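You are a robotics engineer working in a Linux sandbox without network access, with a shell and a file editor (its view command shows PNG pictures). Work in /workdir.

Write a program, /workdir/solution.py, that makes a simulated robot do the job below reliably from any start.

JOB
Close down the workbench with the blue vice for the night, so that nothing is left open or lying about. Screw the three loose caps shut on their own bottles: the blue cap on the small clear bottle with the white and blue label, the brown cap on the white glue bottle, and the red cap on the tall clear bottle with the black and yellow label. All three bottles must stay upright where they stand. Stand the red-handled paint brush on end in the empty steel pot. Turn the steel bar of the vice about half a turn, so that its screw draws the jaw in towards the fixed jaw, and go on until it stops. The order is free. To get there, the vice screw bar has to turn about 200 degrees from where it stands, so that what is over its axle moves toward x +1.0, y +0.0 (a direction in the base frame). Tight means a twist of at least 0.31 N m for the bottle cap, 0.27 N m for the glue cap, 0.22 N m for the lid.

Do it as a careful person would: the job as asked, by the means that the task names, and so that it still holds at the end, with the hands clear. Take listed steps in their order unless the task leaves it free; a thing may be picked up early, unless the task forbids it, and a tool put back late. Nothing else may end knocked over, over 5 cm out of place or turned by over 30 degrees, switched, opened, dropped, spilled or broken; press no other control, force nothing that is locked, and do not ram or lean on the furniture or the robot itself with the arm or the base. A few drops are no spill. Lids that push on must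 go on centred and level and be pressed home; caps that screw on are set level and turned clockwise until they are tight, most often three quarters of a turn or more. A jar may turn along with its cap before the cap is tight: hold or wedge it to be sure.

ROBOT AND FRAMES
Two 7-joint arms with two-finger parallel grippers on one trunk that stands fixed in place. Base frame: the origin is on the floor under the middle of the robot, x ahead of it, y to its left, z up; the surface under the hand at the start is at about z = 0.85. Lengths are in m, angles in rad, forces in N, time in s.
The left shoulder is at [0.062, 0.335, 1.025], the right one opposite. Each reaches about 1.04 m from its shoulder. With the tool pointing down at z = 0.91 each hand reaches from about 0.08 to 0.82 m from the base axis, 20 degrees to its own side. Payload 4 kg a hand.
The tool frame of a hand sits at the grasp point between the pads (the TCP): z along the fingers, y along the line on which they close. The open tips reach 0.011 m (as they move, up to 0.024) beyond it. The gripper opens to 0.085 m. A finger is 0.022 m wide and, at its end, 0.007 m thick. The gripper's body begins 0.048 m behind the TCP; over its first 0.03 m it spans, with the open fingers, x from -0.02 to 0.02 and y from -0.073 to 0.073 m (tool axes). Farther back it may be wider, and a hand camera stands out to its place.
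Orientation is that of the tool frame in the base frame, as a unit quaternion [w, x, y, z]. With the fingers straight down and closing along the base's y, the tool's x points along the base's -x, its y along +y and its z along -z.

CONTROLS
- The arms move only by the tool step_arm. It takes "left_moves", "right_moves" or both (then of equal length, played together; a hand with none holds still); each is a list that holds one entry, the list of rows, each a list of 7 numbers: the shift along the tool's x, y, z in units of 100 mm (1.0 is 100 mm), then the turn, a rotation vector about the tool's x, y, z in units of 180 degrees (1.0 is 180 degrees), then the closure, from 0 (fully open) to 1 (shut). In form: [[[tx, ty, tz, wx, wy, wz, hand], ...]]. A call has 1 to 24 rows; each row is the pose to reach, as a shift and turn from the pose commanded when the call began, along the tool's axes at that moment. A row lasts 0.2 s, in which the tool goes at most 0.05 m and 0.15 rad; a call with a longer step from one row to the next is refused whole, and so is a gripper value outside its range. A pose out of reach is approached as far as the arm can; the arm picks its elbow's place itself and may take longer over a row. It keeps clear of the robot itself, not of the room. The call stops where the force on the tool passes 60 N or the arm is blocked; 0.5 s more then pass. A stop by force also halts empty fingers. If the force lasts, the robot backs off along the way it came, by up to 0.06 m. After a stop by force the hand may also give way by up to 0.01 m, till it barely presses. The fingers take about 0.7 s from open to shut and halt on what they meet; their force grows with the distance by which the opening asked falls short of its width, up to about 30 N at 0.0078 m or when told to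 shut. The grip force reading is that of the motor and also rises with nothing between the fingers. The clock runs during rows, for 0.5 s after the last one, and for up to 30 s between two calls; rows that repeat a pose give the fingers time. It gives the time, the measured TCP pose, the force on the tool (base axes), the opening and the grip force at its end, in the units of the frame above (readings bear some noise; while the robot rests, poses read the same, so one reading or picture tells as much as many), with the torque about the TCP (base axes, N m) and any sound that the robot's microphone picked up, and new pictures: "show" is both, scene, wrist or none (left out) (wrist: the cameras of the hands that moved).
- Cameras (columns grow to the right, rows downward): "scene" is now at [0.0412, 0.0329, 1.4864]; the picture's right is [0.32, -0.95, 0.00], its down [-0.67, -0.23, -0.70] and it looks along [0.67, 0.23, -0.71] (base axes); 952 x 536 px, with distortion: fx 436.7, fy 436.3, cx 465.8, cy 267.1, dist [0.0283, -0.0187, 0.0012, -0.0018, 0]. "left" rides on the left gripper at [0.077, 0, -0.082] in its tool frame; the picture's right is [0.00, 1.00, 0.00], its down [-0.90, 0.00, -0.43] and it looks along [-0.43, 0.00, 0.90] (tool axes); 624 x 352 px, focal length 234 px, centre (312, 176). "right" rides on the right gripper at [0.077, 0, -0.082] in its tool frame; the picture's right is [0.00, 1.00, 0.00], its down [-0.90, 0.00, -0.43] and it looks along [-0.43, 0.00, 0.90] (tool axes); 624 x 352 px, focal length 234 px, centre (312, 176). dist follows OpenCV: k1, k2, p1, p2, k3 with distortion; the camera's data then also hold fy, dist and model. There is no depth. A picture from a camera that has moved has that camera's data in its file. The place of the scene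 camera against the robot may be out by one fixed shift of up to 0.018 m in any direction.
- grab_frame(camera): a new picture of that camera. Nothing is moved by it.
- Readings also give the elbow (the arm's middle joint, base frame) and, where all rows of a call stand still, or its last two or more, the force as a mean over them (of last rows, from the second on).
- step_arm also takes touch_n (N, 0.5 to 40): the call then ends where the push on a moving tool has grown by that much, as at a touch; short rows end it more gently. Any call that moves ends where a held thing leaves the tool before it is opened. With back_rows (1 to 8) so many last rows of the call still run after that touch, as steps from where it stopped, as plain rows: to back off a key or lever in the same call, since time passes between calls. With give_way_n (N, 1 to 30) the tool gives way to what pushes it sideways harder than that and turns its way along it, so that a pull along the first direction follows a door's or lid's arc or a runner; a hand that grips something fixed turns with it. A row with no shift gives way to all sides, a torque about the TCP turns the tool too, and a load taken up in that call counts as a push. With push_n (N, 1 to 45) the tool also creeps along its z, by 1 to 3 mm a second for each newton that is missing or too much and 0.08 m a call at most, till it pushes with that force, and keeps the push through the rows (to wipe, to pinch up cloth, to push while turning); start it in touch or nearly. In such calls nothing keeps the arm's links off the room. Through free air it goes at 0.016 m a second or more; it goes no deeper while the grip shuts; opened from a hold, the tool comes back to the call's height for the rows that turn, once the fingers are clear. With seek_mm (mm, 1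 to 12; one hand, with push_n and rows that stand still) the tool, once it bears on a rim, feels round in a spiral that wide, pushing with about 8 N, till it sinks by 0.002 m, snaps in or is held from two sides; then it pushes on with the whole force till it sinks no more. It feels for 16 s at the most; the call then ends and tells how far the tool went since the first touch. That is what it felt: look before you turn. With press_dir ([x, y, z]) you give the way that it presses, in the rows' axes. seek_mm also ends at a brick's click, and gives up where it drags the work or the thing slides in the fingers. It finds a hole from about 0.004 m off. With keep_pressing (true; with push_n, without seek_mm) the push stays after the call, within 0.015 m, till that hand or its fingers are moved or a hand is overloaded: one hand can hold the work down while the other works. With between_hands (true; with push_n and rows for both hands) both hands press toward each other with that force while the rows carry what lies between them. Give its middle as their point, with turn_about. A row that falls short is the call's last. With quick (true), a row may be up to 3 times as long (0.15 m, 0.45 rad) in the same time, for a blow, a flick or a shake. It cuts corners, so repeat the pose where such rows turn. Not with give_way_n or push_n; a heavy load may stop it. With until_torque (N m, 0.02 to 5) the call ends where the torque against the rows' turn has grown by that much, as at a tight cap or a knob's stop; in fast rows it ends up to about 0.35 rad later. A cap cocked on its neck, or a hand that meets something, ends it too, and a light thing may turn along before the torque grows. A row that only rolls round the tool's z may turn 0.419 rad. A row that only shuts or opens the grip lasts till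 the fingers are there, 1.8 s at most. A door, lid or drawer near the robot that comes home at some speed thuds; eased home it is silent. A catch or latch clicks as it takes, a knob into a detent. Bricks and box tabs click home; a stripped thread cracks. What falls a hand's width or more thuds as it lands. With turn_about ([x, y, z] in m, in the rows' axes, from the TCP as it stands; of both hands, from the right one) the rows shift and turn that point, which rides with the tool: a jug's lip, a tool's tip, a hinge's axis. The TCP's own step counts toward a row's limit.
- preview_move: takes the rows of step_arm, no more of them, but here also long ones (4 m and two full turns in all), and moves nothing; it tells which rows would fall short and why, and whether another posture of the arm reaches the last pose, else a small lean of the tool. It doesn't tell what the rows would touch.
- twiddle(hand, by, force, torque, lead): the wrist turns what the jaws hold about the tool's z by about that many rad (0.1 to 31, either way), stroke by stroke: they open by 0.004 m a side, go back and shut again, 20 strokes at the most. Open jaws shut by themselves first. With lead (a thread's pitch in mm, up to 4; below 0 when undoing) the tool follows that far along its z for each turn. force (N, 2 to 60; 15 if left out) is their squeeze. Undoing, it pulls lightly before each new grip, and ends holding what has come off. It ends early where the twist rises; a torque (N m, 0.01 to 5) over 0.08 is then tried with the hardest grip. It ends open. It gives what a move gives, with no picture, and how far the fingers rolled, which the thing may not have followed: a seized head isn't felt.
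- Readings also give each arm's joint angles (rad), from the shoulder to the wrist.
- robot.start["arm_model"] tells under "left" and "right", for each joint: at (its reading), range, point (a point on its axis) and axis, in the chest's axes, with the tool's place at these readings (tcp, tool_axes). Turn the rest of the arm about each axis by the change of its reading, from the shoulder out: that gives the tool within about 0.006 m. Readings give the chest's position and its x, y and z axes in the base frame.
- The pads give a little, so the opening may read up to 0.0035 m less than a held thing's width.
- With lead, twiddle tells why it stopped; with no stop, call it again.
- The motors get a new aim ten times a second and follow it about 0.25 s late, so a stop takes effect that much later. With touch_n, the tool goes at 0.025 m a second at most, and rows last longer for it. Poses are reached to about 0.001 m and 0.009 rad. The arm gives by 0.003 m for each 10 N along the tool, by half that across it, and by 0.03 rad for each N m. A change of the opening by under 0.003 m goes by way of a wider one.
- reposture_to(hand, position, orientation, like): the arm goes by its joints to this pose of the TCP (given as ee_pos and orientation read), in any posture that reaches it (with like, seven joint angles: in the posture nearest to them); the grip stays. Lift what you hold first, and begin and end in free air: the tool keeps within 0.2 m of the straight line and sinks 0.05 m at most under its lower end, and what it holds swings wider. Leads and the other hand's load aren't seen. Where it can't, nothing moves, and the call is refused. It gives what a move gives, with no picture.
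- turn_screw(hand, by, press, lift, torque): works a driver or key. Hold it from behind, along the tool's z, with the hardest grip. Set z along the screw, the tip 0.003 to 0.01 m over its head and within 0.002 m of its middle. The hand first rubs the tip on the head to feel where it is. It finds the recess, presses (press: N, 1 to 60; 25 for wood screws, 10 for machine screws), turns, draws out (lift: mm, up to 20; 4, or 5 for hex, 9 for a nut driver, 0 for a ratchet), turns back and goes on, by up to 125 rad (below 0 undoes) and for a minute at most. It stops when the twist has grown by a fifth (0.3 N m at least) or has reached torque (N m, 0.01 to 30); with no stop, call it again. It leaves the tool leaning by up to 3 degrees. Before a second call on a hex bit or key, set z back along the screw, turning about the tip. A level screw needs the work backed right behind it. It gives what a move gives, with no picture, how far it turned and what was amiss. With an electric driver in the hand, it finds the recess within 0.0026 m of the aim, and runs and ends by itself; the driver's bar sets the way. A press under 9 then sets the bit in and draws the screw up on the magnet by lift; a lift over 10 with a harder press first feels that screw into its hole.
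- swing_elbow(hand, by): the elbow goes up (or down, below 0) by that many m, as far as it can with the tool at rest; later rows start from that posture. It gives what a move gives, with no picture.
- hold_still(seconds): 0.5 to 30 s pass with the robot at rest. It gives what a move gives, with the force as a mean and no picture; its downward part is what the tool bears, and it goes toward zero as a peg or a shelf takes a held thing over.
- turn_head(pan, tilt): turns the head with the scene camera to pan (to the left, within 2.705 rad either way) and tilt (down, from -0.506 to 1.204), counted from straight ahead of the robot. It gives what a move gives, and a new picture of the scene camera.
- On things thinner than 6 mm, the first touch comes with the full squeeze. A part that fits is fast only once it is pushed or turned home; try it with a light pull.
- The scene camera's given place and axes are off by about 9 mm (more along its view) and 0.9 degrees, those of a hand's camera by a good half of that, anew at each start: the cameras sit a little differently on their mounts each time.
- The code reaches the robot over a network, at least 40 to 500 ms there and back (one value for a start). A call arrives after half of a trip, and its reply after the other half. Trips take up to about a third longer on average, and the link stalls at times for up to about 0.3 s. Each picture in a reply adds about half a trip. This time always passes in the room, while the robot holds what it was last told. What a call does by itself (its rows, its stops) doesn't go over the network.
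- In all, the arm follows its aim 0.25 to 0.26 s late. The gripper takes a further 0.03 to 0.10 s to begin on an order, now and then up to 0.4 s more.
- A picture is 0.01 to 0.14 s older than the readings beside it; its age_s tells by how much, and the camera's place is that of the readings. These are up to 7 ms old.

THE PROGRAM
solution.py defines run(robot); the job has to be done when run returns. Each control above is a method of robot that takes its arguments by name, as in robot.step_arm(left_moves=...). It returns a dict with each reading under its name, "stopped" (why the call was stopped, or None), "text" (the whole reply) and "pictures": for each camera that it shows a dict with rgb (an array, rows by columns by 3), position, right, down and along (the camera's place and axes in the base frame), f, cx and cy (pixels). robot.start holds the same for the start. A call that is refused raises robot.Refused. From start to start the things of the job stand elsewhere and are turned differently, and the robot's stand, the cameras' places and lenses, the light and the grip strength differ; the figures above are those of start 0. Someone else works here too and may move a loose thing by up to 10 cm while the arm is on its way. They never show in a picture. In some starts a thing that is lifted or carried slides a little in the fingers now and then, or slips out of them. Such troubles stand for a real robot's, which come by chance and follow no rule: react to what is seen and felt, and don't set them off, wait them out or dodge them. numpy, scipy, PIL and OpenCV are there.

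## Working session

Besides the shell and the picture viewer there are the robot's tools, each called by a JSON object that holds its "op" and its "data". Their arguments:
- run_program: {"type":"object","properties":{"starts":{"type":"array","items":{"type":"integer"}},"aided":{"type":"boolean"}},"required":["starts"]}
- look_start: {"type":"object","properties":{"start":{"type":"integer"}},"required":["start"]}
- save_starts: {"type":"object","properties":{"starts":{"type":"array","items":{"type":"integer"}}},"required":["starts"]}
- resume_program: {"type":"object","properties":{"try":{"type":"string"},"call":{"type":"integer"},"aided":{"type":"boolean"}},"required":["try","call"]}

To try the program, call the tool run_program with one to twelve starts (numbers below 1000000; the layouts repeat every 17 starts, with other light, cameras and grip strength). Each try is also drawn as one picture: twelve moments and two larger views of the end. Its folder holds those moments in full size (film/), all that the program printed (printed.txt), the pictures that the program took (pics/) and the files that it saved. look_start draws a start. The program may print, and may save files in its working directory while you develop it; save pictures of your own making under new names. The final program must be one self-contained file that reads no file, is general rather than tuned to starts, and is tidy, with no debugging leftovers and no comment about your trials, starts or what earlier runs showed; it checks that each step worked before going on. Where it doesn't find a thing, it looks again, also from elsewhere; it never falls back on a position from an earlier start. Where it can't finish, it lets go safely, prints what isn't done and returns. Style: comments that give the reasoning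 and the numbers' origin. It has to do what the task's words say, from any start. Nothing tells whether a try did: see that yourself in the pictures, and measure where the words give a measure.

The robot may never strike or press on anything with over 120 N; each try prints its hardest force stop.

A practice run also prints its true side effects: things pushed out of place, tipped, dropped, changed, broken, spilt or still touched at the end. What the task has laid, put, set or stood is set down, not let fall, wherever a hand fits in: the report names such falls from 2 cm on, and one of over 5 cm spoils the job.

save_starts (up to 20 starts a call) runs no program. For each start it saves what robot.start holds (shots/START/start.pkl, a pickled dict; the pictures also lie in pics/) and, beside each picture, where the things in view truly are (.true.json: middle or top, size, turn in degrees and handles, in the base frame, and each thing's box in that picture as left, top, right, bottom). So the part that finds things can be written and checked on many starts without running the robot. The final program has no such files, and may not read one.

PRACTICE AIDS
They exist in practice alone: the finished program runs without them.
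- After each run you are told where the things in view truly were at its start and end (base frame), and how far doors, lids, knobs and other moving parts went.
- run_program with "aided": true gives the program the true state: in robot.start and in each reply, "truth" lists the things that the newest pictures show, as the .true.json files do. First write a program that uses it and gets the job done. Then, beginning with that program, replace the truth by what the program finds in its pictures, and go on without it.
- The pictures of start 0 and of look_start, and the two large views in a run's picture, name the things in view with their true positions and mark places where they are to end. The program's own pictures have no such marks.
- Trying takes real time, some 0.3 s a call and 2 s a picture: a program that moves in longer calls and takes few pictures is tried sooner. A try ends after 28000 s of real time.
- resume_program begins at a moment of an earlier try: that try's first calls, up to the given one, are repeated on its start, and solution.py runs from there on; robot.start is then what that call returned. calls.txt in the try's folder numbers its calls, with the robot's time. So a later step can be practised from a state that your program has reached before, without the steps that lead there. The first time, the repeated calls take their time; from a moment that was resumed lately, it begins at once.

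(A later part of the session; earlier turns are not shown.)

{"op": "run_program", "data": {"starts": [1,4,8,15,16], "aided": true}}

```text
start 1: the program ran to its end; ended at 442 s after 283 calls; force stops 0; side effects: none; picture: runs/011_start1/film.png
truly, at the start (base frame, m): alcohol bottle middle [0.605, 0.334, 0.924], turned 117.0 degrees; round glue bottle middle [0.651, 0.236, 0.914], turned -54.0 degrees; sugar soap bottle middle [0.824, 0.322, 0.971], turned 31.0 degrees; paint brush middle [0.634, 0.029, 0.856], turned -152.0 degrees; brush pot middle [0.962, 0.282, 0.89], turned 165.0 degrees; vice screw bar middle [0.38, -0.149, 0.896], turned to 200.0 degrees (shut 0.0, open 200.0); vice jaw middle [0.38, -0.074, 0.92], slid to 0.0033 (shut 0.0, open 0.08); wood stain tin middle [0.45, 0.425, 0.909], turned -10.0 degrees; glue cap middle [0.593, 0.12, 0.858], turned -90.0 degrees
truly, at the end (base frame, m): alcohol bottle middle [0.604, 0.334, 0.924], turned 118.0 degrees; round glue bottle middle [0.651, 0.236, 0.914], turned -55.0 degrees; sugar soap bottle middle [0.824, 0.324, 0.971], turned 32.0 degrees; paint brush middle [0.962, 0.281, 0.931], turned 42.0 degrees; brush pot middle [0.962, 0.282, 0.89], turned 165.0 degrees; foam model stand middle [1.564, -1.463, 0.943], turned -90.0 degrees; vice screw bar middle [0.38, -0.145, 0.896], turned to -0.0 degrees (shut 0.0, open 200.0)
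truly, parts that move: vice screw bar turns from 0 (shut) to 200 (open) degrees: 200 at the start, -0 to 200 on the way, -0 at the end; vice jaw slides from 0 (shut) to 80 (open) mm: 3.3 at the start, -0 to 3.3 on the way, -0 at the end; left side bench drawer slides from 0 (shut) to 385 (open) mm: 0 at the start, 0 to 0 on the way, 0 at the end
p: 294.9 stopped in row 5 (left hand): the force on the tool changed by as much as was asked; the commanded pose now li [array([-0.5, -0.1,  1.1]), array([0.8, 0.4, 1.8])]
    stop: 304.8 stopped in row 4 (left hand): it sank and bears again, or is held from two sides; the commanded pose is now th [array([ 0.2, -0.6,  0.7]), array([-0.7,  1. , -0.8])]
    text: 304.8 the left tool went since the first touch: [-0.0025, 0.0022, -0.0152]
  seat_cap ['tall bottle'] t=305.6 real=34 left [0.8159 0.3166 1.1035] w 0.0338 [0.8224 0.3238 1.0774]
[-0.02][-0.03]  take ['red cap'] t=316.5 real=2 left [0.8154 0.315  1.1033] w 0.0339 None
[-0.00][0.02]  take ['red cap'] t=324.6 real=2 left [0.8155 0.3158 1.1018] w 0.0346 None
[0.00][-0.01]  take ['red cap'] t=333.5 real=2 left [0.8155 0.3154 1.1006] w 0.0343 None
[0.02][-0.02][0.02][0.03][0.03][-0.02][0.12][0.16][0.26][0.32][0.42]  screw_cap ['tall bottle'] t=341.1 real=57 None
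   T {'name': 'sugar soap bottle', 'centre': [0.824, 0.324, 0.971], 'yaw': 32.0, 'tilt': 0, 'foot_top_z': [0.85, 1.093]}
   T {'name': 'lid', 'centre': [0.824, 0.324, 1.086], 'yaw': 12.0, 'tilt': 0, 'foot_top_z': [1.075, 1.097]}
Done: closing the tall bottle.
  take ['brush'] t=371.7 real=1 left [0.6797 0.0535 0.8764] w 0.0216 None
  fetch_brush [] t=373.1 real=16 left [0.6797 0.0548 0.978 ] w 0.0216 None
   held brush True [-0.      0.0005 -0.0003] [ 0.0003  0.0138 -0.0224]
  carry_to [] t=379.7 real=9 left [0.9469 0.2689 1.0963] w 0.0216 None
   held brush True [ 0.0008 -0.0003  0.0005] [ 0.0002 -0.0139 -0.0138]
    stop: 390.7 stopped in row 5 (left hand): the force on the tool changed by as much as was asked; the commanded pose now li [array([ 0.5, -0.2,  1.1]), array([0. , 0.9, 0. ])]
  lower [] t=390.7 real=9 left [0.9477 0.2683 0.9829] w 0.0216 0.0009000000000000119
   T {'name': 'paint brush', 'centre': [0.962, 0.281, 0.931], 'yaw': 42.0, 'tilt': 90, 'foot_top_z': [0.854, 1.008]}
   T {'name': 'brush pot', 'centre': [0.962, 0.282, 0.89], 'yaw': 165.0, 'tilt': 0, 'foot_top_z': [0.85, 0.93]}
Done: standing the brush in the pot.
  push_bar [] t=420.5 real=15 right [ 0.3689 -0.1621  1.0488] w 0.0002 False
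bar [ 20.  -52.6  72.6] False
    stop: 434.8 stopped in row 19 (right hand): the force on the tool changed by as much as was asked; the commanded pose now  [array([-0.8, -0.4, -0.5]), array([-0.8, -2.7,  1.6])]
  push_bar [] t=437.1 real=20 right [ 0.3684 -0.1601  1.0456] w 0.0002 True
bar [ 127.4 -180.   200. ] True
Done: closing the vice.

start 4: the program ran to its end; ended at 655 s after 393 calls; force stops 0; side effects: none; picture: runs/011_start4/film.png
truly, at the start (base frame, m): alcohol bottle middle [0.649, 0.464, 0.924], turned -175.0 degrees; round glue bottle middle [0.326, 0.169, 0.914], turned 150.0 degrees; sugar soap bottle middle [0.802, 0.342, 0.971], turned -70.0 degrees; paint brush middle [0.861, 0.14, 0.856], turned -172.0 degrees; brush pot middle [0.706, 0.213, 0.89], turned 92.0 degrees; vice screw bar middle [0.38, -0.149, 0.896], turned to 200.0 degrees (shut 0.0, open 200.0); vice jaw middle [0.38, -0.074, 0.92], slid to 0.0033 (shut 0.0, open 0.08); glue cap middle [0.565, 0.12, 0.858], turned -90.0 degrees; bottle cap middle [0.655, 0.12, 0.858], turned -90.0 degrees; wood stain tin middle [0.45, 0.425, 0.909], turned -10.0 degrees
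truly, at the end (base frame, m): alcohol bottle middle [0.65, 0.464, 0.924], turned -176.0 degrees; round glue bottle middle [0.326, 0.169, 0.914], turned 151.0 degrees; sugar soap bottle middle [0.802, 0.342, 0.971], turned -70.0 degrees; paint brush middle [0.707, 0.213, 0.931], turned -10.0 degrees; brush pot middle [0.706, 0.213, 0.89], turned 92.0 degrees; foam model stand middle [1.564, -1.463, 0.943], turned -90.0 degrees; vice screw bar middle [0.38, -0.145, 0.896], turned to -0.0 degrees (shut 0.0, open 200.0); glue cap middle [0.326, 0.169, 0.974], turned -7.0 degrees
truly, parts that move: vice screw bar turns from 0 (shut) to 200 (open) degrees: 200 at the start, -0 to 200 on the way, -0 at the end; vice jaw slides from 0 (shut) to 80 (open) mm: 3.3 at the start, -0 to 3.3 on the way, -0 at the end; left side bench drawer slides from 0 (shut) to 385 (open) mm: 0 at the start, 0 to 0 on the way, 0 at the end
ed one [array([ 0.8, -0.6, -0.2]), array([ 0. ,  0. , -0.1])]
  lower [] t=484.6 real=4 left [0.4307 0.1223 0.9233] w 0.0001 0.04501979949301804
  lay_brush [] t=493.6 real=23 left [0.3871 0.2794 1.3935] w 0.0433 None
   MOVED brush [0.46   0.151  0.7854] [0.44   0.163  0.7156] t 506.9 [array([0.3872, 0.2794, 1.3934]), array([0.4235, 0.1141, 0.9781])]
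  !fetch_brush: the brush has been moved
While standing the brush in the pot: the brush has been moved.
  take ['brush'] t=543.0 real=1 right [0.4187 0.1457 0.8778] w 0.018 None
  fetch_brush [] t=544.4 real=24 right [0.4182 0.1434 0.9792] w 0.018 None
   held brush True [-0.0005 -0.0001  0.002 ] [ 0.0002 -0.0212  0.0057]
    stop: 550.4 stopped (right hand): the held thing left the tool; the commanded pose is now the measured one [array([ 0.3,  0.9, -0.1]), array([ 1. ,  0. , -1.3])]
    text: 550.4 heard: thud
  !carry_to: the right arm was stopped on its way: stopped (right hand): the held thing left the tool; the commanded pose is now the measured one
While standing the brush in the pot: the right arm was stopped on its way: stopped (right hand): the held thing left the tool; the commanded pose is now the measured one.
  take ['brush'] t=577.3 real=2 left [0.6403 0.2432 0.8776] w 0.0187 None
  fetch_brush [] t=578.6 real=14 left [0.6405 0.243  0.9787] w 0.0187 None
   held brush True [-0.004   0.0017  0.0014] [ 0.0013  0.0478 -0.0189]
  carry_to [] t=588.1 real=12 left [0.6846 0.2174 1.0761] w 0.0187 None
   held brush True [-0.0034  0.002   0.0009] [ 0.0013  0.0485 -0.0183]
    stop: 599.6 stopped in row 3 (left hand): the force on the tool changed by as much as was asked; the commanded pose now li [array([-0.4, -1.3,  0.7]), array([ 0. , -0.8, -0.6])]
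  lower [] t=599.6 real=12 left [0.6842 0.2173 0.9626] w 0.0187 0.001500000001623203
   T {'name': 'paint brush', 'centre': [0.707, 0.213, 0.931], 'yaw': -10.0, 'tilt': 90, 'foot_top_z': [0.854, 1.008]}
   T {'name': 'brush pot', 'centre': [0.706, 0.213, 0.89], 'yaw': 92.0, 'tilt': 0, 'foot_top_z': [0.85, 0.93]}
Done: standing the brush in the pot.
  push_bar [] t=634.2 real=15 right [ 0.3703 -0.1612  1.0472] w 0.0 False
bar [ 20.  -51.6  71.6] False
    stop: 648.0 stopped in row 19 (right hand): the force on the tool changed by as much as was asked; the commanded pose now  [array([ 0.5, -0.1,  0.2]), array([-0.2, -1. ,  0.6])]
  push_bar [] t=650.3 real=19 right [ 0.3665 -0.1597  1.0465] w 0.0 True
bar [ 128.4 -180.   200. ] True
Done: closing the vice.

start 8: the program ran to its end; ended at 521 s after 281 calls; force stops 0; side effects: none; picture: runs/011_start8/film.png
truly, at the start (base frame, m): alcohol bottle middle [0.758, -0.164, 0.924], turned 91.0 degrees; round glue bottle middle [0.406, 0.161, 0.914], turned 127.0 degrees; sugar soap bottle middle [0.904, 0.148, 0.971], turned -174.0 degrees; paint brush middle [0.519, -0.113, 0.856], turned -110.0 degrees; brush pot middle [0.957, -0.138, 0.89], turned -64.0 degrees; vice screw bar middle [0.305, -0.091, 0.896], turned to 200.0 degrees (shut 0.0, open 200.0); vice jaw middle [0.358, -0.038, 0.92], slid to 0.0033 (shut 0.0, open 0.08); glue cap middle [0.555, 0.039, 0.858], turned -135.0 degrees
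truly, at the end (base frame, m): alcohol bottle middle [0.758, -0.164, 0.924], turned 91.0 degrees; round glue bottle middle [0.406, 0.161, 0.914], turned 128.0 degrees; sugar soap bottle middle [0.906, 0.149, 0.971], turned -173.0 degrees; paint brush middle [0.959, -0.138, 0.931], turned 43.0 degrees; brush pot middle [0.957, -0.138, 0.89], turned -64.0 degrees; vice screw bar middle [0.307, -0.088, 0.896], turned to -0.0 degrees (shut 0.0, open 200.0); glue cap middle [0.406, 0.161, 0.974], turned -9.0 degrees
truly, parts that move: vice screw bar turns from 0 (shut) to 200 (open) degrees: 200 at the start, -0 to 200 on the way, -0 at the end; vice jaw slides from 0 (shut) to 80 (open) mm: 3.3 at the start, -0 to 3.3 on the way, 0 at the end; left side bench drawer slides from 0 (shut) to 385 (open) mm: 0 at the start, 0 to 0 on the way, 0 at the end
 1.1803] w 0.034 None
  take ['tall bottle'] t=337.0 real=2 right [0.9054 0.1491 0.9503] w 0.0749 None
  hold_bottle ['tall bottle'] t=337.0 real=25 right [0.9054 0.1491 0.9503] w 0.0749 None
   held red cap True [-0.0137  0.      0.0237] tilt 0
  seat_cap ['tall bottle'] t=350.2 real=21 left [0.8926 0.1431 1.1019] w 0.034 [0.9033 0.1486 1.0774]
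[0.02][0.00]  take ['red cap'] t=362.4 real=2 left [0.893  0.1432 1.101 ] w 0.0346 None
[-0.01][-0.01]  take ['red cap'] t=370.1 real=3 left [0.8926 0.1434 1.1004] w 0.0339 None
[0.02][-0.02]  take ['red cap'] t=378.7 real=2 left [0.8928 0.1433 1.1006] w 0.0344 None
[0.01][0.02]  take ['red cap'] t=391.6 real=5 left [0.8935 0.1425 1.0993] w 0.0341 None
[-0.04][0.06][0.01][0.05][0.01][0.02][0.08][0.18]  take ['red cap'] t=405.7 real=2 left [0.8931 0.1433 1.0984] w 0.0341 None
[-0.06][0.23][0.26][0.30][0.40]  screw_cap ['tall bottle'] t=409.8 real=100 None
   T {'name': 'sugar soap bottle', 'centre': [0.906, 0.149, 0.971], 'yaw': -173.0, 'tilt': 0, 'foot_top_z': [0.85, 1.093]}
   T {'name': 'lid', 'centre': [0.906, 0.149, 1.086], 'yaw': -36.0, 'tilt': 0, 'foot_top_z': [1.075, 1.097]}
Done: closing the tall bottle.
  take ['brush'] t=443.9 real=2 right [ 0.5379 -0.0604  0.8781] w 0.0216 None
  fetch_brush [] t=445.6 real=16 right [ 0.543  -0.0475  0.9794] w 0.0216 None
   held brush True [-0.0005 -0.0001  0.0006] [ 0.0004 -0.017   0.0012]
  carry_to [] t=453.5 real=12 right [ 0.9407 -0.1528  1.1   ] w 0.0216 None
   held brush True [-0.0008  0.      0.0002] [0.0002 0.0018 0.0008]
    stop: 465.2 stopped in row 4 (right hand): the force on the tool changed by as much as was asked; the commanded pose now l [array([ 0.2, -0.7,  0.3]), array([0.4, 0.2, 0.5])]
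  lower [] t=465.2 real=11 right [ 0.9417 -0.1525  0.9871] w 0.0216 0.0019273040898376559
   T {'name': 'paint brush', 'centre': [0.959, -0.138, 0.931], 'yaw': 43.0, 'tilt': 90, 'foot_top_z': [0.854, 1.008]}
   T {'name': 'brush pot', 'centre': [0.957, -0.138, 0.89], 'yaw': -64.0, 'tilt': 0, 'foot_top_z': [0.85, 0.93]}
Done: standing the brush in the pot.
  push_bar [] t=497.2 real=14 left [ 0.2892 -0.0887  1.0482] w 0.0001 False
bar [ 20.  -50.5  70.5] False
    stop: 513.5 stopped in row 19 (left hand): the force on the tool changed by as much as was asked; the commanded pose now l [array([-0.8, -0.4,  1.6]), array([ 0.4, -0.2,  0.5])]
  push_bar [] t=516.1 real=19 left [ 0.2908 -0.0871  1.0476] w 0.0001 True
bar [ 129.5 -180.   200. ] True
Done: closing the vice.

start 15: the program ran to its end; ended at 484 s after 296 calls; force stops 0; side effects: none; picture: runs/011_start15/film.png
truly, at the start (base frame, m): alcohol bottle middle [0.612, 0.343, 0.924], turned -137.0 degrees; round glue bottle middle [0.313, 0.18, 0.914], turned -42.0 degrees; sugar soap bottle middle [0.646, 0.472, 0.971], turned 5.0 degrees; paint brush middle [0.523, 0.016, 0.856], turned 123.0 degrees; brush pot middle [0.916, 0.2, 0.89], turned -145.0 degrees; vice screw bar middle [0.38, -0.149, 0.896], turned to 200.0 degrees (shut 0.0, open 200.0); vice jaw middle [0.38, -0.074, 0.92], slid to 0.0033 (shut 0.0, open 0.08); wood stain tin middle [0.45, 0.425, 0.909], turned -10.0 degrees; glue cap middle [0.464, 0.12, 0.858], turned -90.0 degrees; bottle cap middle [0.554, 0.12, 0.858], turned -90.0 degrees; lid middle [0.644, 0.12, 0.861], turned -90.0 degrees
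truly, at the end (base frame, m): alcohol bottle middle [0.612, 0.343, 0.924], turned -137.0 degrees; round glue bottle middle [0.313, 0.18, 0.914], turned -42.0 degrees; sugar soap bottle middle [0.646, 0.473, 0.971], turned 5.0 degrees; paint brush middle [0.902, 0.19, 0.924], turned 35.0 degrees; brush pot middle [0.916, 0.2, 0.89], turned -145.0 degrees; foam model stand middle [1.564, -1.463, 0.943], turned -90.0 degrees; vice screw bar middle [0.38, -0.145, 0.896], turned to -0.0 degrees (shut 0.0, open 200.0); glue cap middle [0.313, 0.18, 0.974], turned -49.0 degrees; lid middle [0.646, 0.473, 1.085], turned 13.0 degrees
truly, parts that move: vice screw bar turns from 0 (shut) to 200 (open) degrees: 200 at the start, -0 to 200 on the way, -0 at the end; vice jaw slides from 0 (shut) to 80 (open) mm: 3.3 at the start, -0 to 3.3 on the way, -0 at the end; left side bench drawer slides from 0 (shut) to 385 (open) mm: 0 at the start, 0 to 0 on the way, 0 at the end
] w 0.0745 None
   held red cap True [-0.0112 -0.0002  0.0257] tilt 0
    stop: 321.4 stopped in row 12 (left hand): the force on the tool changed by as much as was asked; the commanded pose now l [array([ 0.4,  0.8, -0.4]), array([ 0.1, -2.2,  1. ])]
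  seat_cap ['tall bottle'] t=321.4 real=19 left [0.6446 0.4612 1.1036] w 0.0343 [0.6457 0.4724 1.078 ]
[0.02][-0.04]  take ['red cap'] t=327.9 real=2 left [0.6447 0.4618 1.1033] w 0.034 None
[-0.00][-0.02]  take ['red cap'] t=338.6 real=2 left [0.6443 0.4623 1.1034] w 0.034 None
[0.02][-0.02]  take ['red cap'] t=347.7 real=2 left [0.6444 0.4629 1.102 ] w 0.034 None
[0.03][-0.00]  take ['red cap'] t=355.9 real=2 left [0.6446 0.4617 1.1017] w 0.0345 None
[0.03][0.02][-0.04][-0.04][0.02][0.02][0.02][0.15]  take ['red cap'] t=367.3 real=2 left [0.6446 0.4619 1.1006] w 0.0339 None
[-0.04][0.23][0.28][0.34][0.38][0.36][0.69]  screw_cap ['tall bottle'] t=372.6 real=80 None
   T {'name': 'sugar soap bottle', 'centre': [0.646, 0.473, 0.971], 'yaw': 5.0, 'tilt': 0, 'foot_top_z': [0.85, 1.093]}
   T {'name': 'lid', 'centre': [0.646, 0.473, 1.085], 'yaw': 13.0, 'tilt': 0, 'foot_top_z': [1.074, 1.096]}
Done: closing the tall bottle.
  take ['brush'] t=406.5 real=1 right [ 0.5533 -0.0302  0.8783] w 0.0216 None
  fetch_brush [] t=408.1 real=15 right [ 0.5608 -0.044   0.9781] w 0.0216 None
   held brush True [-0.0001  0.0008  0.0002] [-0.0038  0.019  -0.0199]
  carry_to [] t=415.8 real=10 right [0.8972 0.1883 1.1   ] w 0.0216 None
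   held brush True [0.0003 0.0001 0.0002] [-0.0033 -0.009  -0.0166]
    stop: 429.9 stopped in row 5 (right hand): the force on the tool changed by as much as was asked; the commanded pose now l [array([ 0.2, -0.5, -0.1]), array([0.6, 0. , 0.6])]
  lower [] t=429.9 real=14 right [0.8976 0.1882 0.9864] w 0.0216 0.001227304089837733
   T {'name': 'paint brush', 'centre': [0.902, 0.19, 0.924], 'yaw': 35.0, 'tilt': 117, 'foot_top_z': [0.852, 0.995]}
   T {'name': 'brush pot', 'centre': [0.916, 0.2, 0.89], 'yaw': -145.0, 'tilt': 0, 'foot_top_z': [0.85, 0.93]}
Done: standing the brush in the pot.
  push_bar [] t=459.4 real=16 right [ 0.3698 -0.1624  1.0483] w 0.0001 False
bar [ 20. -50.  70.] False
    stop: 476.5 stopped in row 19 (right hand): the force on the tool changed by as much as was asked; the commanded pose now  [array([-0.9, -0.3, -0.1]), array([-2.1, -2.7,  2.1])]
  push_bar [] t=478.9 real=21 right [ 0.3669 -0.1575  1.0463] w 0.0001 True
bar [ 130. -180.  200.] True
Done: closing the vice.

start 16: the program ran to its end; ended at 588 s after 334 calls; force stops 0; side effects: none; picture: runs/011_start16/film.png
truly, at the start (base frame, m): alcohol bottle middle [0.662, 0.201, 0.924], turned -177.0 degrees; round glue bottle middle [0.501, 0.097, 0.914], turned 174.0 degrees; sugar soap bottle middle [0.862, 0.092, 0.971], turned -77.0 degrees; paint brush middle [0.81, -0.065, 0.856], turned 100.0 degrees; brush pot middle [0.719, 0.004, 0.89], turned -176.0 degrees; foam model stand middle [1.564, -1.513, 0.943], turned -90.0 degrees; vice screw bar middle [0.38, -0.199, 0.896], turned to 200.0 degrees (shut 0.0, open 200.0); vice jaw middle [0.38, -0.124, 0.92], slid to 0.0033 (shut 0.0, open 0.08); wood stain tin middle [0.45, 0.375, 0.909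], turned -10.0 degrees; glue cap middle [0.604, 0.07, 0.858], turned -90.0 degrees
truly, at the end (base frame, m): alcohol bottle middle [0.662, 0.2, 0.924], turned -177.0 degrees; round glue bottle middle [0.501, 0.097, 0.914], turned 174.0 degrees; sugar soap bottle middle [0.862, 0.092, 0.971], turned -76.0 degrees; paint brush middle [0.719, 0.004, 0.931], turned 22.0 degrees; brush pot middle [0.719, 0.004, 0.89], turned -176.0 degrees; vice screw bar middle [0.38, -0.195, 0.896], turned to -0.0 degrees (shut 0.0, open 200.0)
truly, parts that move: vice screw bar turns from 0 (shut) to 200 (open) degrees: 200 at the start, -0 to 200 on the way, -0 at the end; vice jaw slides from 0 (shut) to 80 (open) mm: 3.3 at the start, -0 to 3.3 on the way, -0 at the end; left side bench drawer slides from 0 (shut) to 385 (open) mm: 0 at the start, 0 to 0 on the way, 0 at the end
d pose now li [array([ 0.5, -0.1, -0.5]), array([-0.6, -0.4, -0.1])]
    stop: 429.4 stopped in row 4 (left hand): it sank and bears again, or is held from two sides; the commanded pose is now th [array([ 0.2, -0.6,  0.4]), array([-0.2,  1.5, -0.2])]
    text: 429.4 the left tool went since the first touch: [0.0012, 0.0026, -0.0149]
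  seat_cap ['tall bottle'] t=430.3 real=32 left [0.8518 0.0907 1.1034] w 0.0344 [0.8625 0.0937 1.0775]
[0.02][-0.01]  take ['red cap'] t=439.7 real=3 left [0.8523 0.0911 1.1029] w 0.0344 None
[-0.03][0.03]  take ['red cap'] t=447.6 real=2 left [0.8519 0.0909 1.1024] w 0.0342 None
[-0.02][0.02]  take ['red cap'] t=457.4 real=2 left [0.8525 0.0907 1.1027] w 0.0346 None
[-0.02][0.01][-0.00][-0.01][0.05][0.05]  take ['red cap'] t=470.8 real=2 left [0.8518 0.0912 1.0998] w 0.0345 None
[-0.01][0.04][0.16][0.26][0.31][0.37][0.40]  screw_cap ['tall bottle'] t=476.8 real=78 None
   T {'name': 'sugar soap bottle', 'centre': [0.862, 0.092, 0.971], 'yaw': -76.0, 'tilt': 0, 'foot_top_z': [0.85, 1.093]}
   T {'name': 'lid', 'centre': [0.862, 0.092, 1.086], 'yaw': 130.0, 'tilt': 0, 'foot_top_z': [1.075, 1.097]}
Done: closing the tall bottle.
  take ['brush'] t=510.2 real=1 right [ 0.8153 -0.1243  0.879 ] w 0.0227 None
  fetch_brush [] t=511.8 real=18 right [ 0.801  -0.1641  0.9621] w 0.0227 None
   held brush True [ 0.0012  0.0136 -0.0012] [ 0.0072  0.2365 -0.039 ]
  carry_to [] t=519.6 real=10 right [ 0.6965 -0.0036  1.1055] w 0.0227 None
   held brush True [0.0018 0.0133 0.0003] [ 0.0217  0.2436 -0.0214]
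    stop: 534.7 stopped in row 4 (right hand): the force on the tool changed by as much as was asked; the commanded pose now l [array([-0.8, -0.4, -0.9]), array([ 0.5, -0.7,  0.4])]
  lower [] t=534.7 real=12 right [ 0.6966 -0.0054  0.9926] w 0.0224 0.0015928899431723043
   T {'name': 'paint brush', 'centre': [0.719, 0.004, 0.931], 'yaw': 22.0, 'tilt': 90, 'foot_top_z': [0.854, 1.008]}
   T {'name': 'brush pot', 'centre': [0.719, 0.004, 0.89], 'yaw': -176.0, 'tilt': 0, 'foot_top_z': [0.85, 0.93]}
Done: standing the brush in the pot.
  push_bar [] t=564.7 real=14 right [ 0.3664 -0.2124  1.0473] w 0.0 False
bar [ 20.  -49.8  69.8] False
    stop: 579.7 stopped in row 19 (right hand): the force on the tool changed by as much as was asked; the commanded pose now  [array([ 0.5, -0.1,  0.4]), array([ 0.4, -1.2,  0.4])]
  push_bar [] t=582.2 real=16 right [ 0.3673 -0.2114  1.0469] w 0.0 True
bar [ 130.2 -180.   200. ] True
Done: closing the vice.
```

```bash
cd /workdir; for r in $(ls -d runs/01[1-5]*); do echo "== $r"; grep -E "While|Done|MOVED|thud|not in truth|Error|lay_" $r/printed.txt | cut -c1-200; done
```

```text
== runs/011_start1
Done: closing the glue bottle.
Done: closing the small bottle.
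Done: closing the tall bottle.
Done: standing the brush in the pot.
Done: closing the vice.
== runs/011_start15
Done: closing the glue bottle.
Done: closing the small bottle.
Done: closing the tall bottle.
Done: standing the brush in the pot.
Done: closing the vice.
== runs/011_start16
Done: closing the glue bottle.
Done: closing the small bottle.
  lay_cap [] t=348.7 real=32 left [0.387  0.2796 1.3942] w 0.0534 None
While closing the tall bottle: the left arm cannot swing there: it found no way there; nothing moved.
Done: closing the tall bottle.
Done: standing the brush in the pot.
Done: closing the vice.
== runs/011_start4
Done: closing the glue bottle.
Done: closing the small bottle.
Done: closing the tall bottle.
While standing the brush in the pot: the brush is not properly in the fingers.
    text: 426.4 heard: thud
  !lay_brush: the left arm was stopped on its way: stopped (left hand): the held thing left the tool; the commanded pose is now the measured one
While standing the brush in the pot: the left arm was stopped on its way: stopped (left hand): the held thing left the tool; the commanded pose is now the measured one.
    text: 454.2 heard: thud
  !lay_brush: the left arm was stopped on its way: stopped (left hand): the held thing left the tool; the commanded pose is now the measured one
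While standing the brush in the pot: the left arm was stopped on its way: stopped (left hand): the held thing left the tool; the commanded pose is now the measured one.
  lay_brush [] t=493.6 real=23 left [0.3871 0.2794 1.3935] w 0.0433 None
   MOVED brush [0.46   0.151  0.7854] [0.44   0.163  0.7156] t 506.9 [array([0.3872, 0.2794, 1.3934]), array([0.4235, 0.1141, 0.9781])]
While standing the brush in the pot: the brush has been moved.
    text: 550.4 heard: thud
While standing the brush in the pot: the right arm was stopped on its way: stopped (right hand): the held thing left the tool; the commanded pose is now the measured one.
Done: standing the brush in the pot.
Done: closing the vice.
== runs/011_start8
Done: closing the glue bottle.
Done: closing the small bottle.
Done: closing the tall bottle.
Done: standing the brush in the pot.
Done: closing the vice.
```

```bash
cd /workdir; ls -la . dev runs; wc -l dev/*.py
```

```text
.:
total 104
drwxr-xr-x  7 agent agent  4096 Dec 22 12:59 .
drwxr-xr-x 22 root  root   4096 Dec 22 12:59 ..
drwxr-xr-x  3 agent agent  4096 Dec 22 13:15 dev
drwxr-xr-x  2 agent agent  4096 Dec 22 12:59 pics
drwxr-xr-x 16 agent agent  4096 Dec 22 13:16 runs
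drwxr-xr-x 19 agent agent  4096 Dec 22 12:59 shots
-rw-r--r--  1 agent agent 70976 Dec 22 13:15 solution.py
drwxr-xr-x  3 agent agent  4096 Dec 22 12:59 start0

dev:
total 1724
drwxr-xr-x 3 agent agent   4096 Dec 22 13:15 .
drwxr-xr-x 7 agent agent   4096 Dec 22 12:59 ..
-rw-r--r-- 1 agent agent   7234 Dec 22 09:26 arm.py
-rw-r--r-- 1 agent agent   2945 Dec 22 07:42 base.py
-rw-r--r-- 1 agent agent    881 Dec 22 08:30 build.py
-rw-r--r-- 1 agent agent   2895 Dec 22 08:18 cam.py
-rw-r--r-- 1 agent agent   1470 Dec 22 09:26 dbg.py
-rw-r--r-- 1 agent agent   1404 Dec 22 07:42 e1.py
-rw-r--r-- 1 agent agent    754 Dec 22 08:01 e2.py
-rw-r--r-- 1 agent agent   2414 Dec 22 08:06 e3.py
-rw-r--r-- 1 agent agent    775 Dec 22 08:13 e4.py
-rw-r--r-- 1 agent agent   3340 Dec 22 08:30 e5.py
-rw-r--r-- 1 agent agent    876 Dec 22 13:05 e6.py
-rw-r--r-- 1 agent agent   4762 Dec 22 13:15 fake.py
-rw-r--r-- 1 agent agent   2144 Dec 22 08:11 g4.py
-rw-r--r-- 1 agent agent  19016 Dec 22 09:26 jobs.py
-rw-r--r-- 1 agent agent   5645 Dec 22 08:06 kin.py
-rw-r--r-- 1 agent agent   1688 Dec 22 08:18 layouts.py
-rw-r--r-- 1 agent agent    528 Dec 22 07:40 ls.py
-rw-r--r-- 1 agent agent 521309 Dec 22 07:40 m0.jpg
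-rw-r--r-- 1 agent agent 507423 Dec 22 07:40 m1.jpg
-rw-r--r-- 1 agent agent 446714 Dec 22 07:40 m2.jpg
-rw-r--r-- 1 agent agent    638 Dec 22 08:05 mont.py
drwxr-xr-x 2 agent agent   4096 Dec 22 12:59 p4
-rw-r--r-- 1 agent agent  22884 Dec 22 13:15 plan.py
-rw-r--r-- 1 agent agent   1157 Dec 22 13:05 pv.py
-rw-r--r-- 1 agent agent  10049 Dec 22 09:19 room.py
-rw-r--r-- 1 agent agent   1664 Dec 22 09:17 t1.py
-rw-r--r-- 1 agent agent    743 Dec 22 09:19 t2.py
-rw-r--r-- 1 agent agent   3383 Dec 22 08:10 t_cal.py
-rw-r--r-- 1 agent agent   1370 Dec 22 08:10 t_cal2.py
-rw-r--r-- 1 agent agent   1372 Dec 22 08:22 t_dbg.py
-rw-r--r-- 1 agent agent    835 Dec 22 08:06 t_kin.py
-rw-r--r-- 1 agent agent    464 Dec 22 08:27 t_lay.py
-rw-r--r-- 1 agent agent    840 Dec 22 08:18 t_plan.py
-rw-r--r-- 1 agent agent  94190 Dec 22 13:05 v.jpg

runs:
total 64
drwxr-xr-x 16 agent agent 4096 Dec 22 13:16 .
drwxr-xr-x  7 agent agent 4096 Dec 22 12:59 ..
drwxr-xr-x  2 agent agent 4096 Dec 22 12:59 002_start0
drwxr-xr-x  2 agent agent 4096 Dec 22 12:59 003_start0
drwxr-xr-x  2 agent agent 4096 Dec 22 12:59 004_start0
drwxr-xr-x  2 agent agent 4096 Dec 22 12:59 005_start0
drwxr-xr-x  2 agent agent 4096 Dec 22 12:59 006_start0
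drwxr-xr-x  2 agent agent 4096 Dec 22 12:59 007_start0
drwxr-xr-x  2 agent agent 4096 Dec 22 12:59 008_start0
drwxr-xr-x  2 agent agent 4096 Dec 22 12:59 009_start0
drwxr-xr-x  4 agent agent 4096 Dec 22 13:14 010_start0
drwxr-xr-x  4 agent agent 4096 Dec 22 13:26 011_start1
drwxr-xr-x  4 agent agent 4096 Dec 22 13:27 011_start15
drwxr-xr-x  4 agent agent 4096 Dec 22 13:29 011_start16
drwxr-xr-x  4 agent agent 4096 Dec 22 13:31 011_start4
drwxr-xr-x  4 agent agent 4096 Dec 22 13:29 011_start8
   166 dev/arm.py
    60 dev/base.py
    18 dev/build.py
    57 dev/cam.py
    30 dev/dbg.py
    25 dev/e1.py
    10 dev/e2.py
    36 dev/e3.py
    10 dev/e4.py
    46 dev/e5.py
    20 dev/e6.py
    69 dev/fake.py
    36 dev/g4.py
   395 dev/jobs.py
   120 dev/kin.py
    25 dev/layouts.py
    12 dev/ls.py
    13 dev/mont.py
   431 dev/plan.py
    19 dev/pv.py
   190 dev/room.py
    27 dev/t1.py
    10 dev/t2.py
    60 dev/t_cal.py
    30 dev/t_cal2.py
    15 dev/t_dbg.py
    14 dev/t_kin.py
     8 dev/t_lay.py
    13 dev/t_plan.py
  1965 total
```

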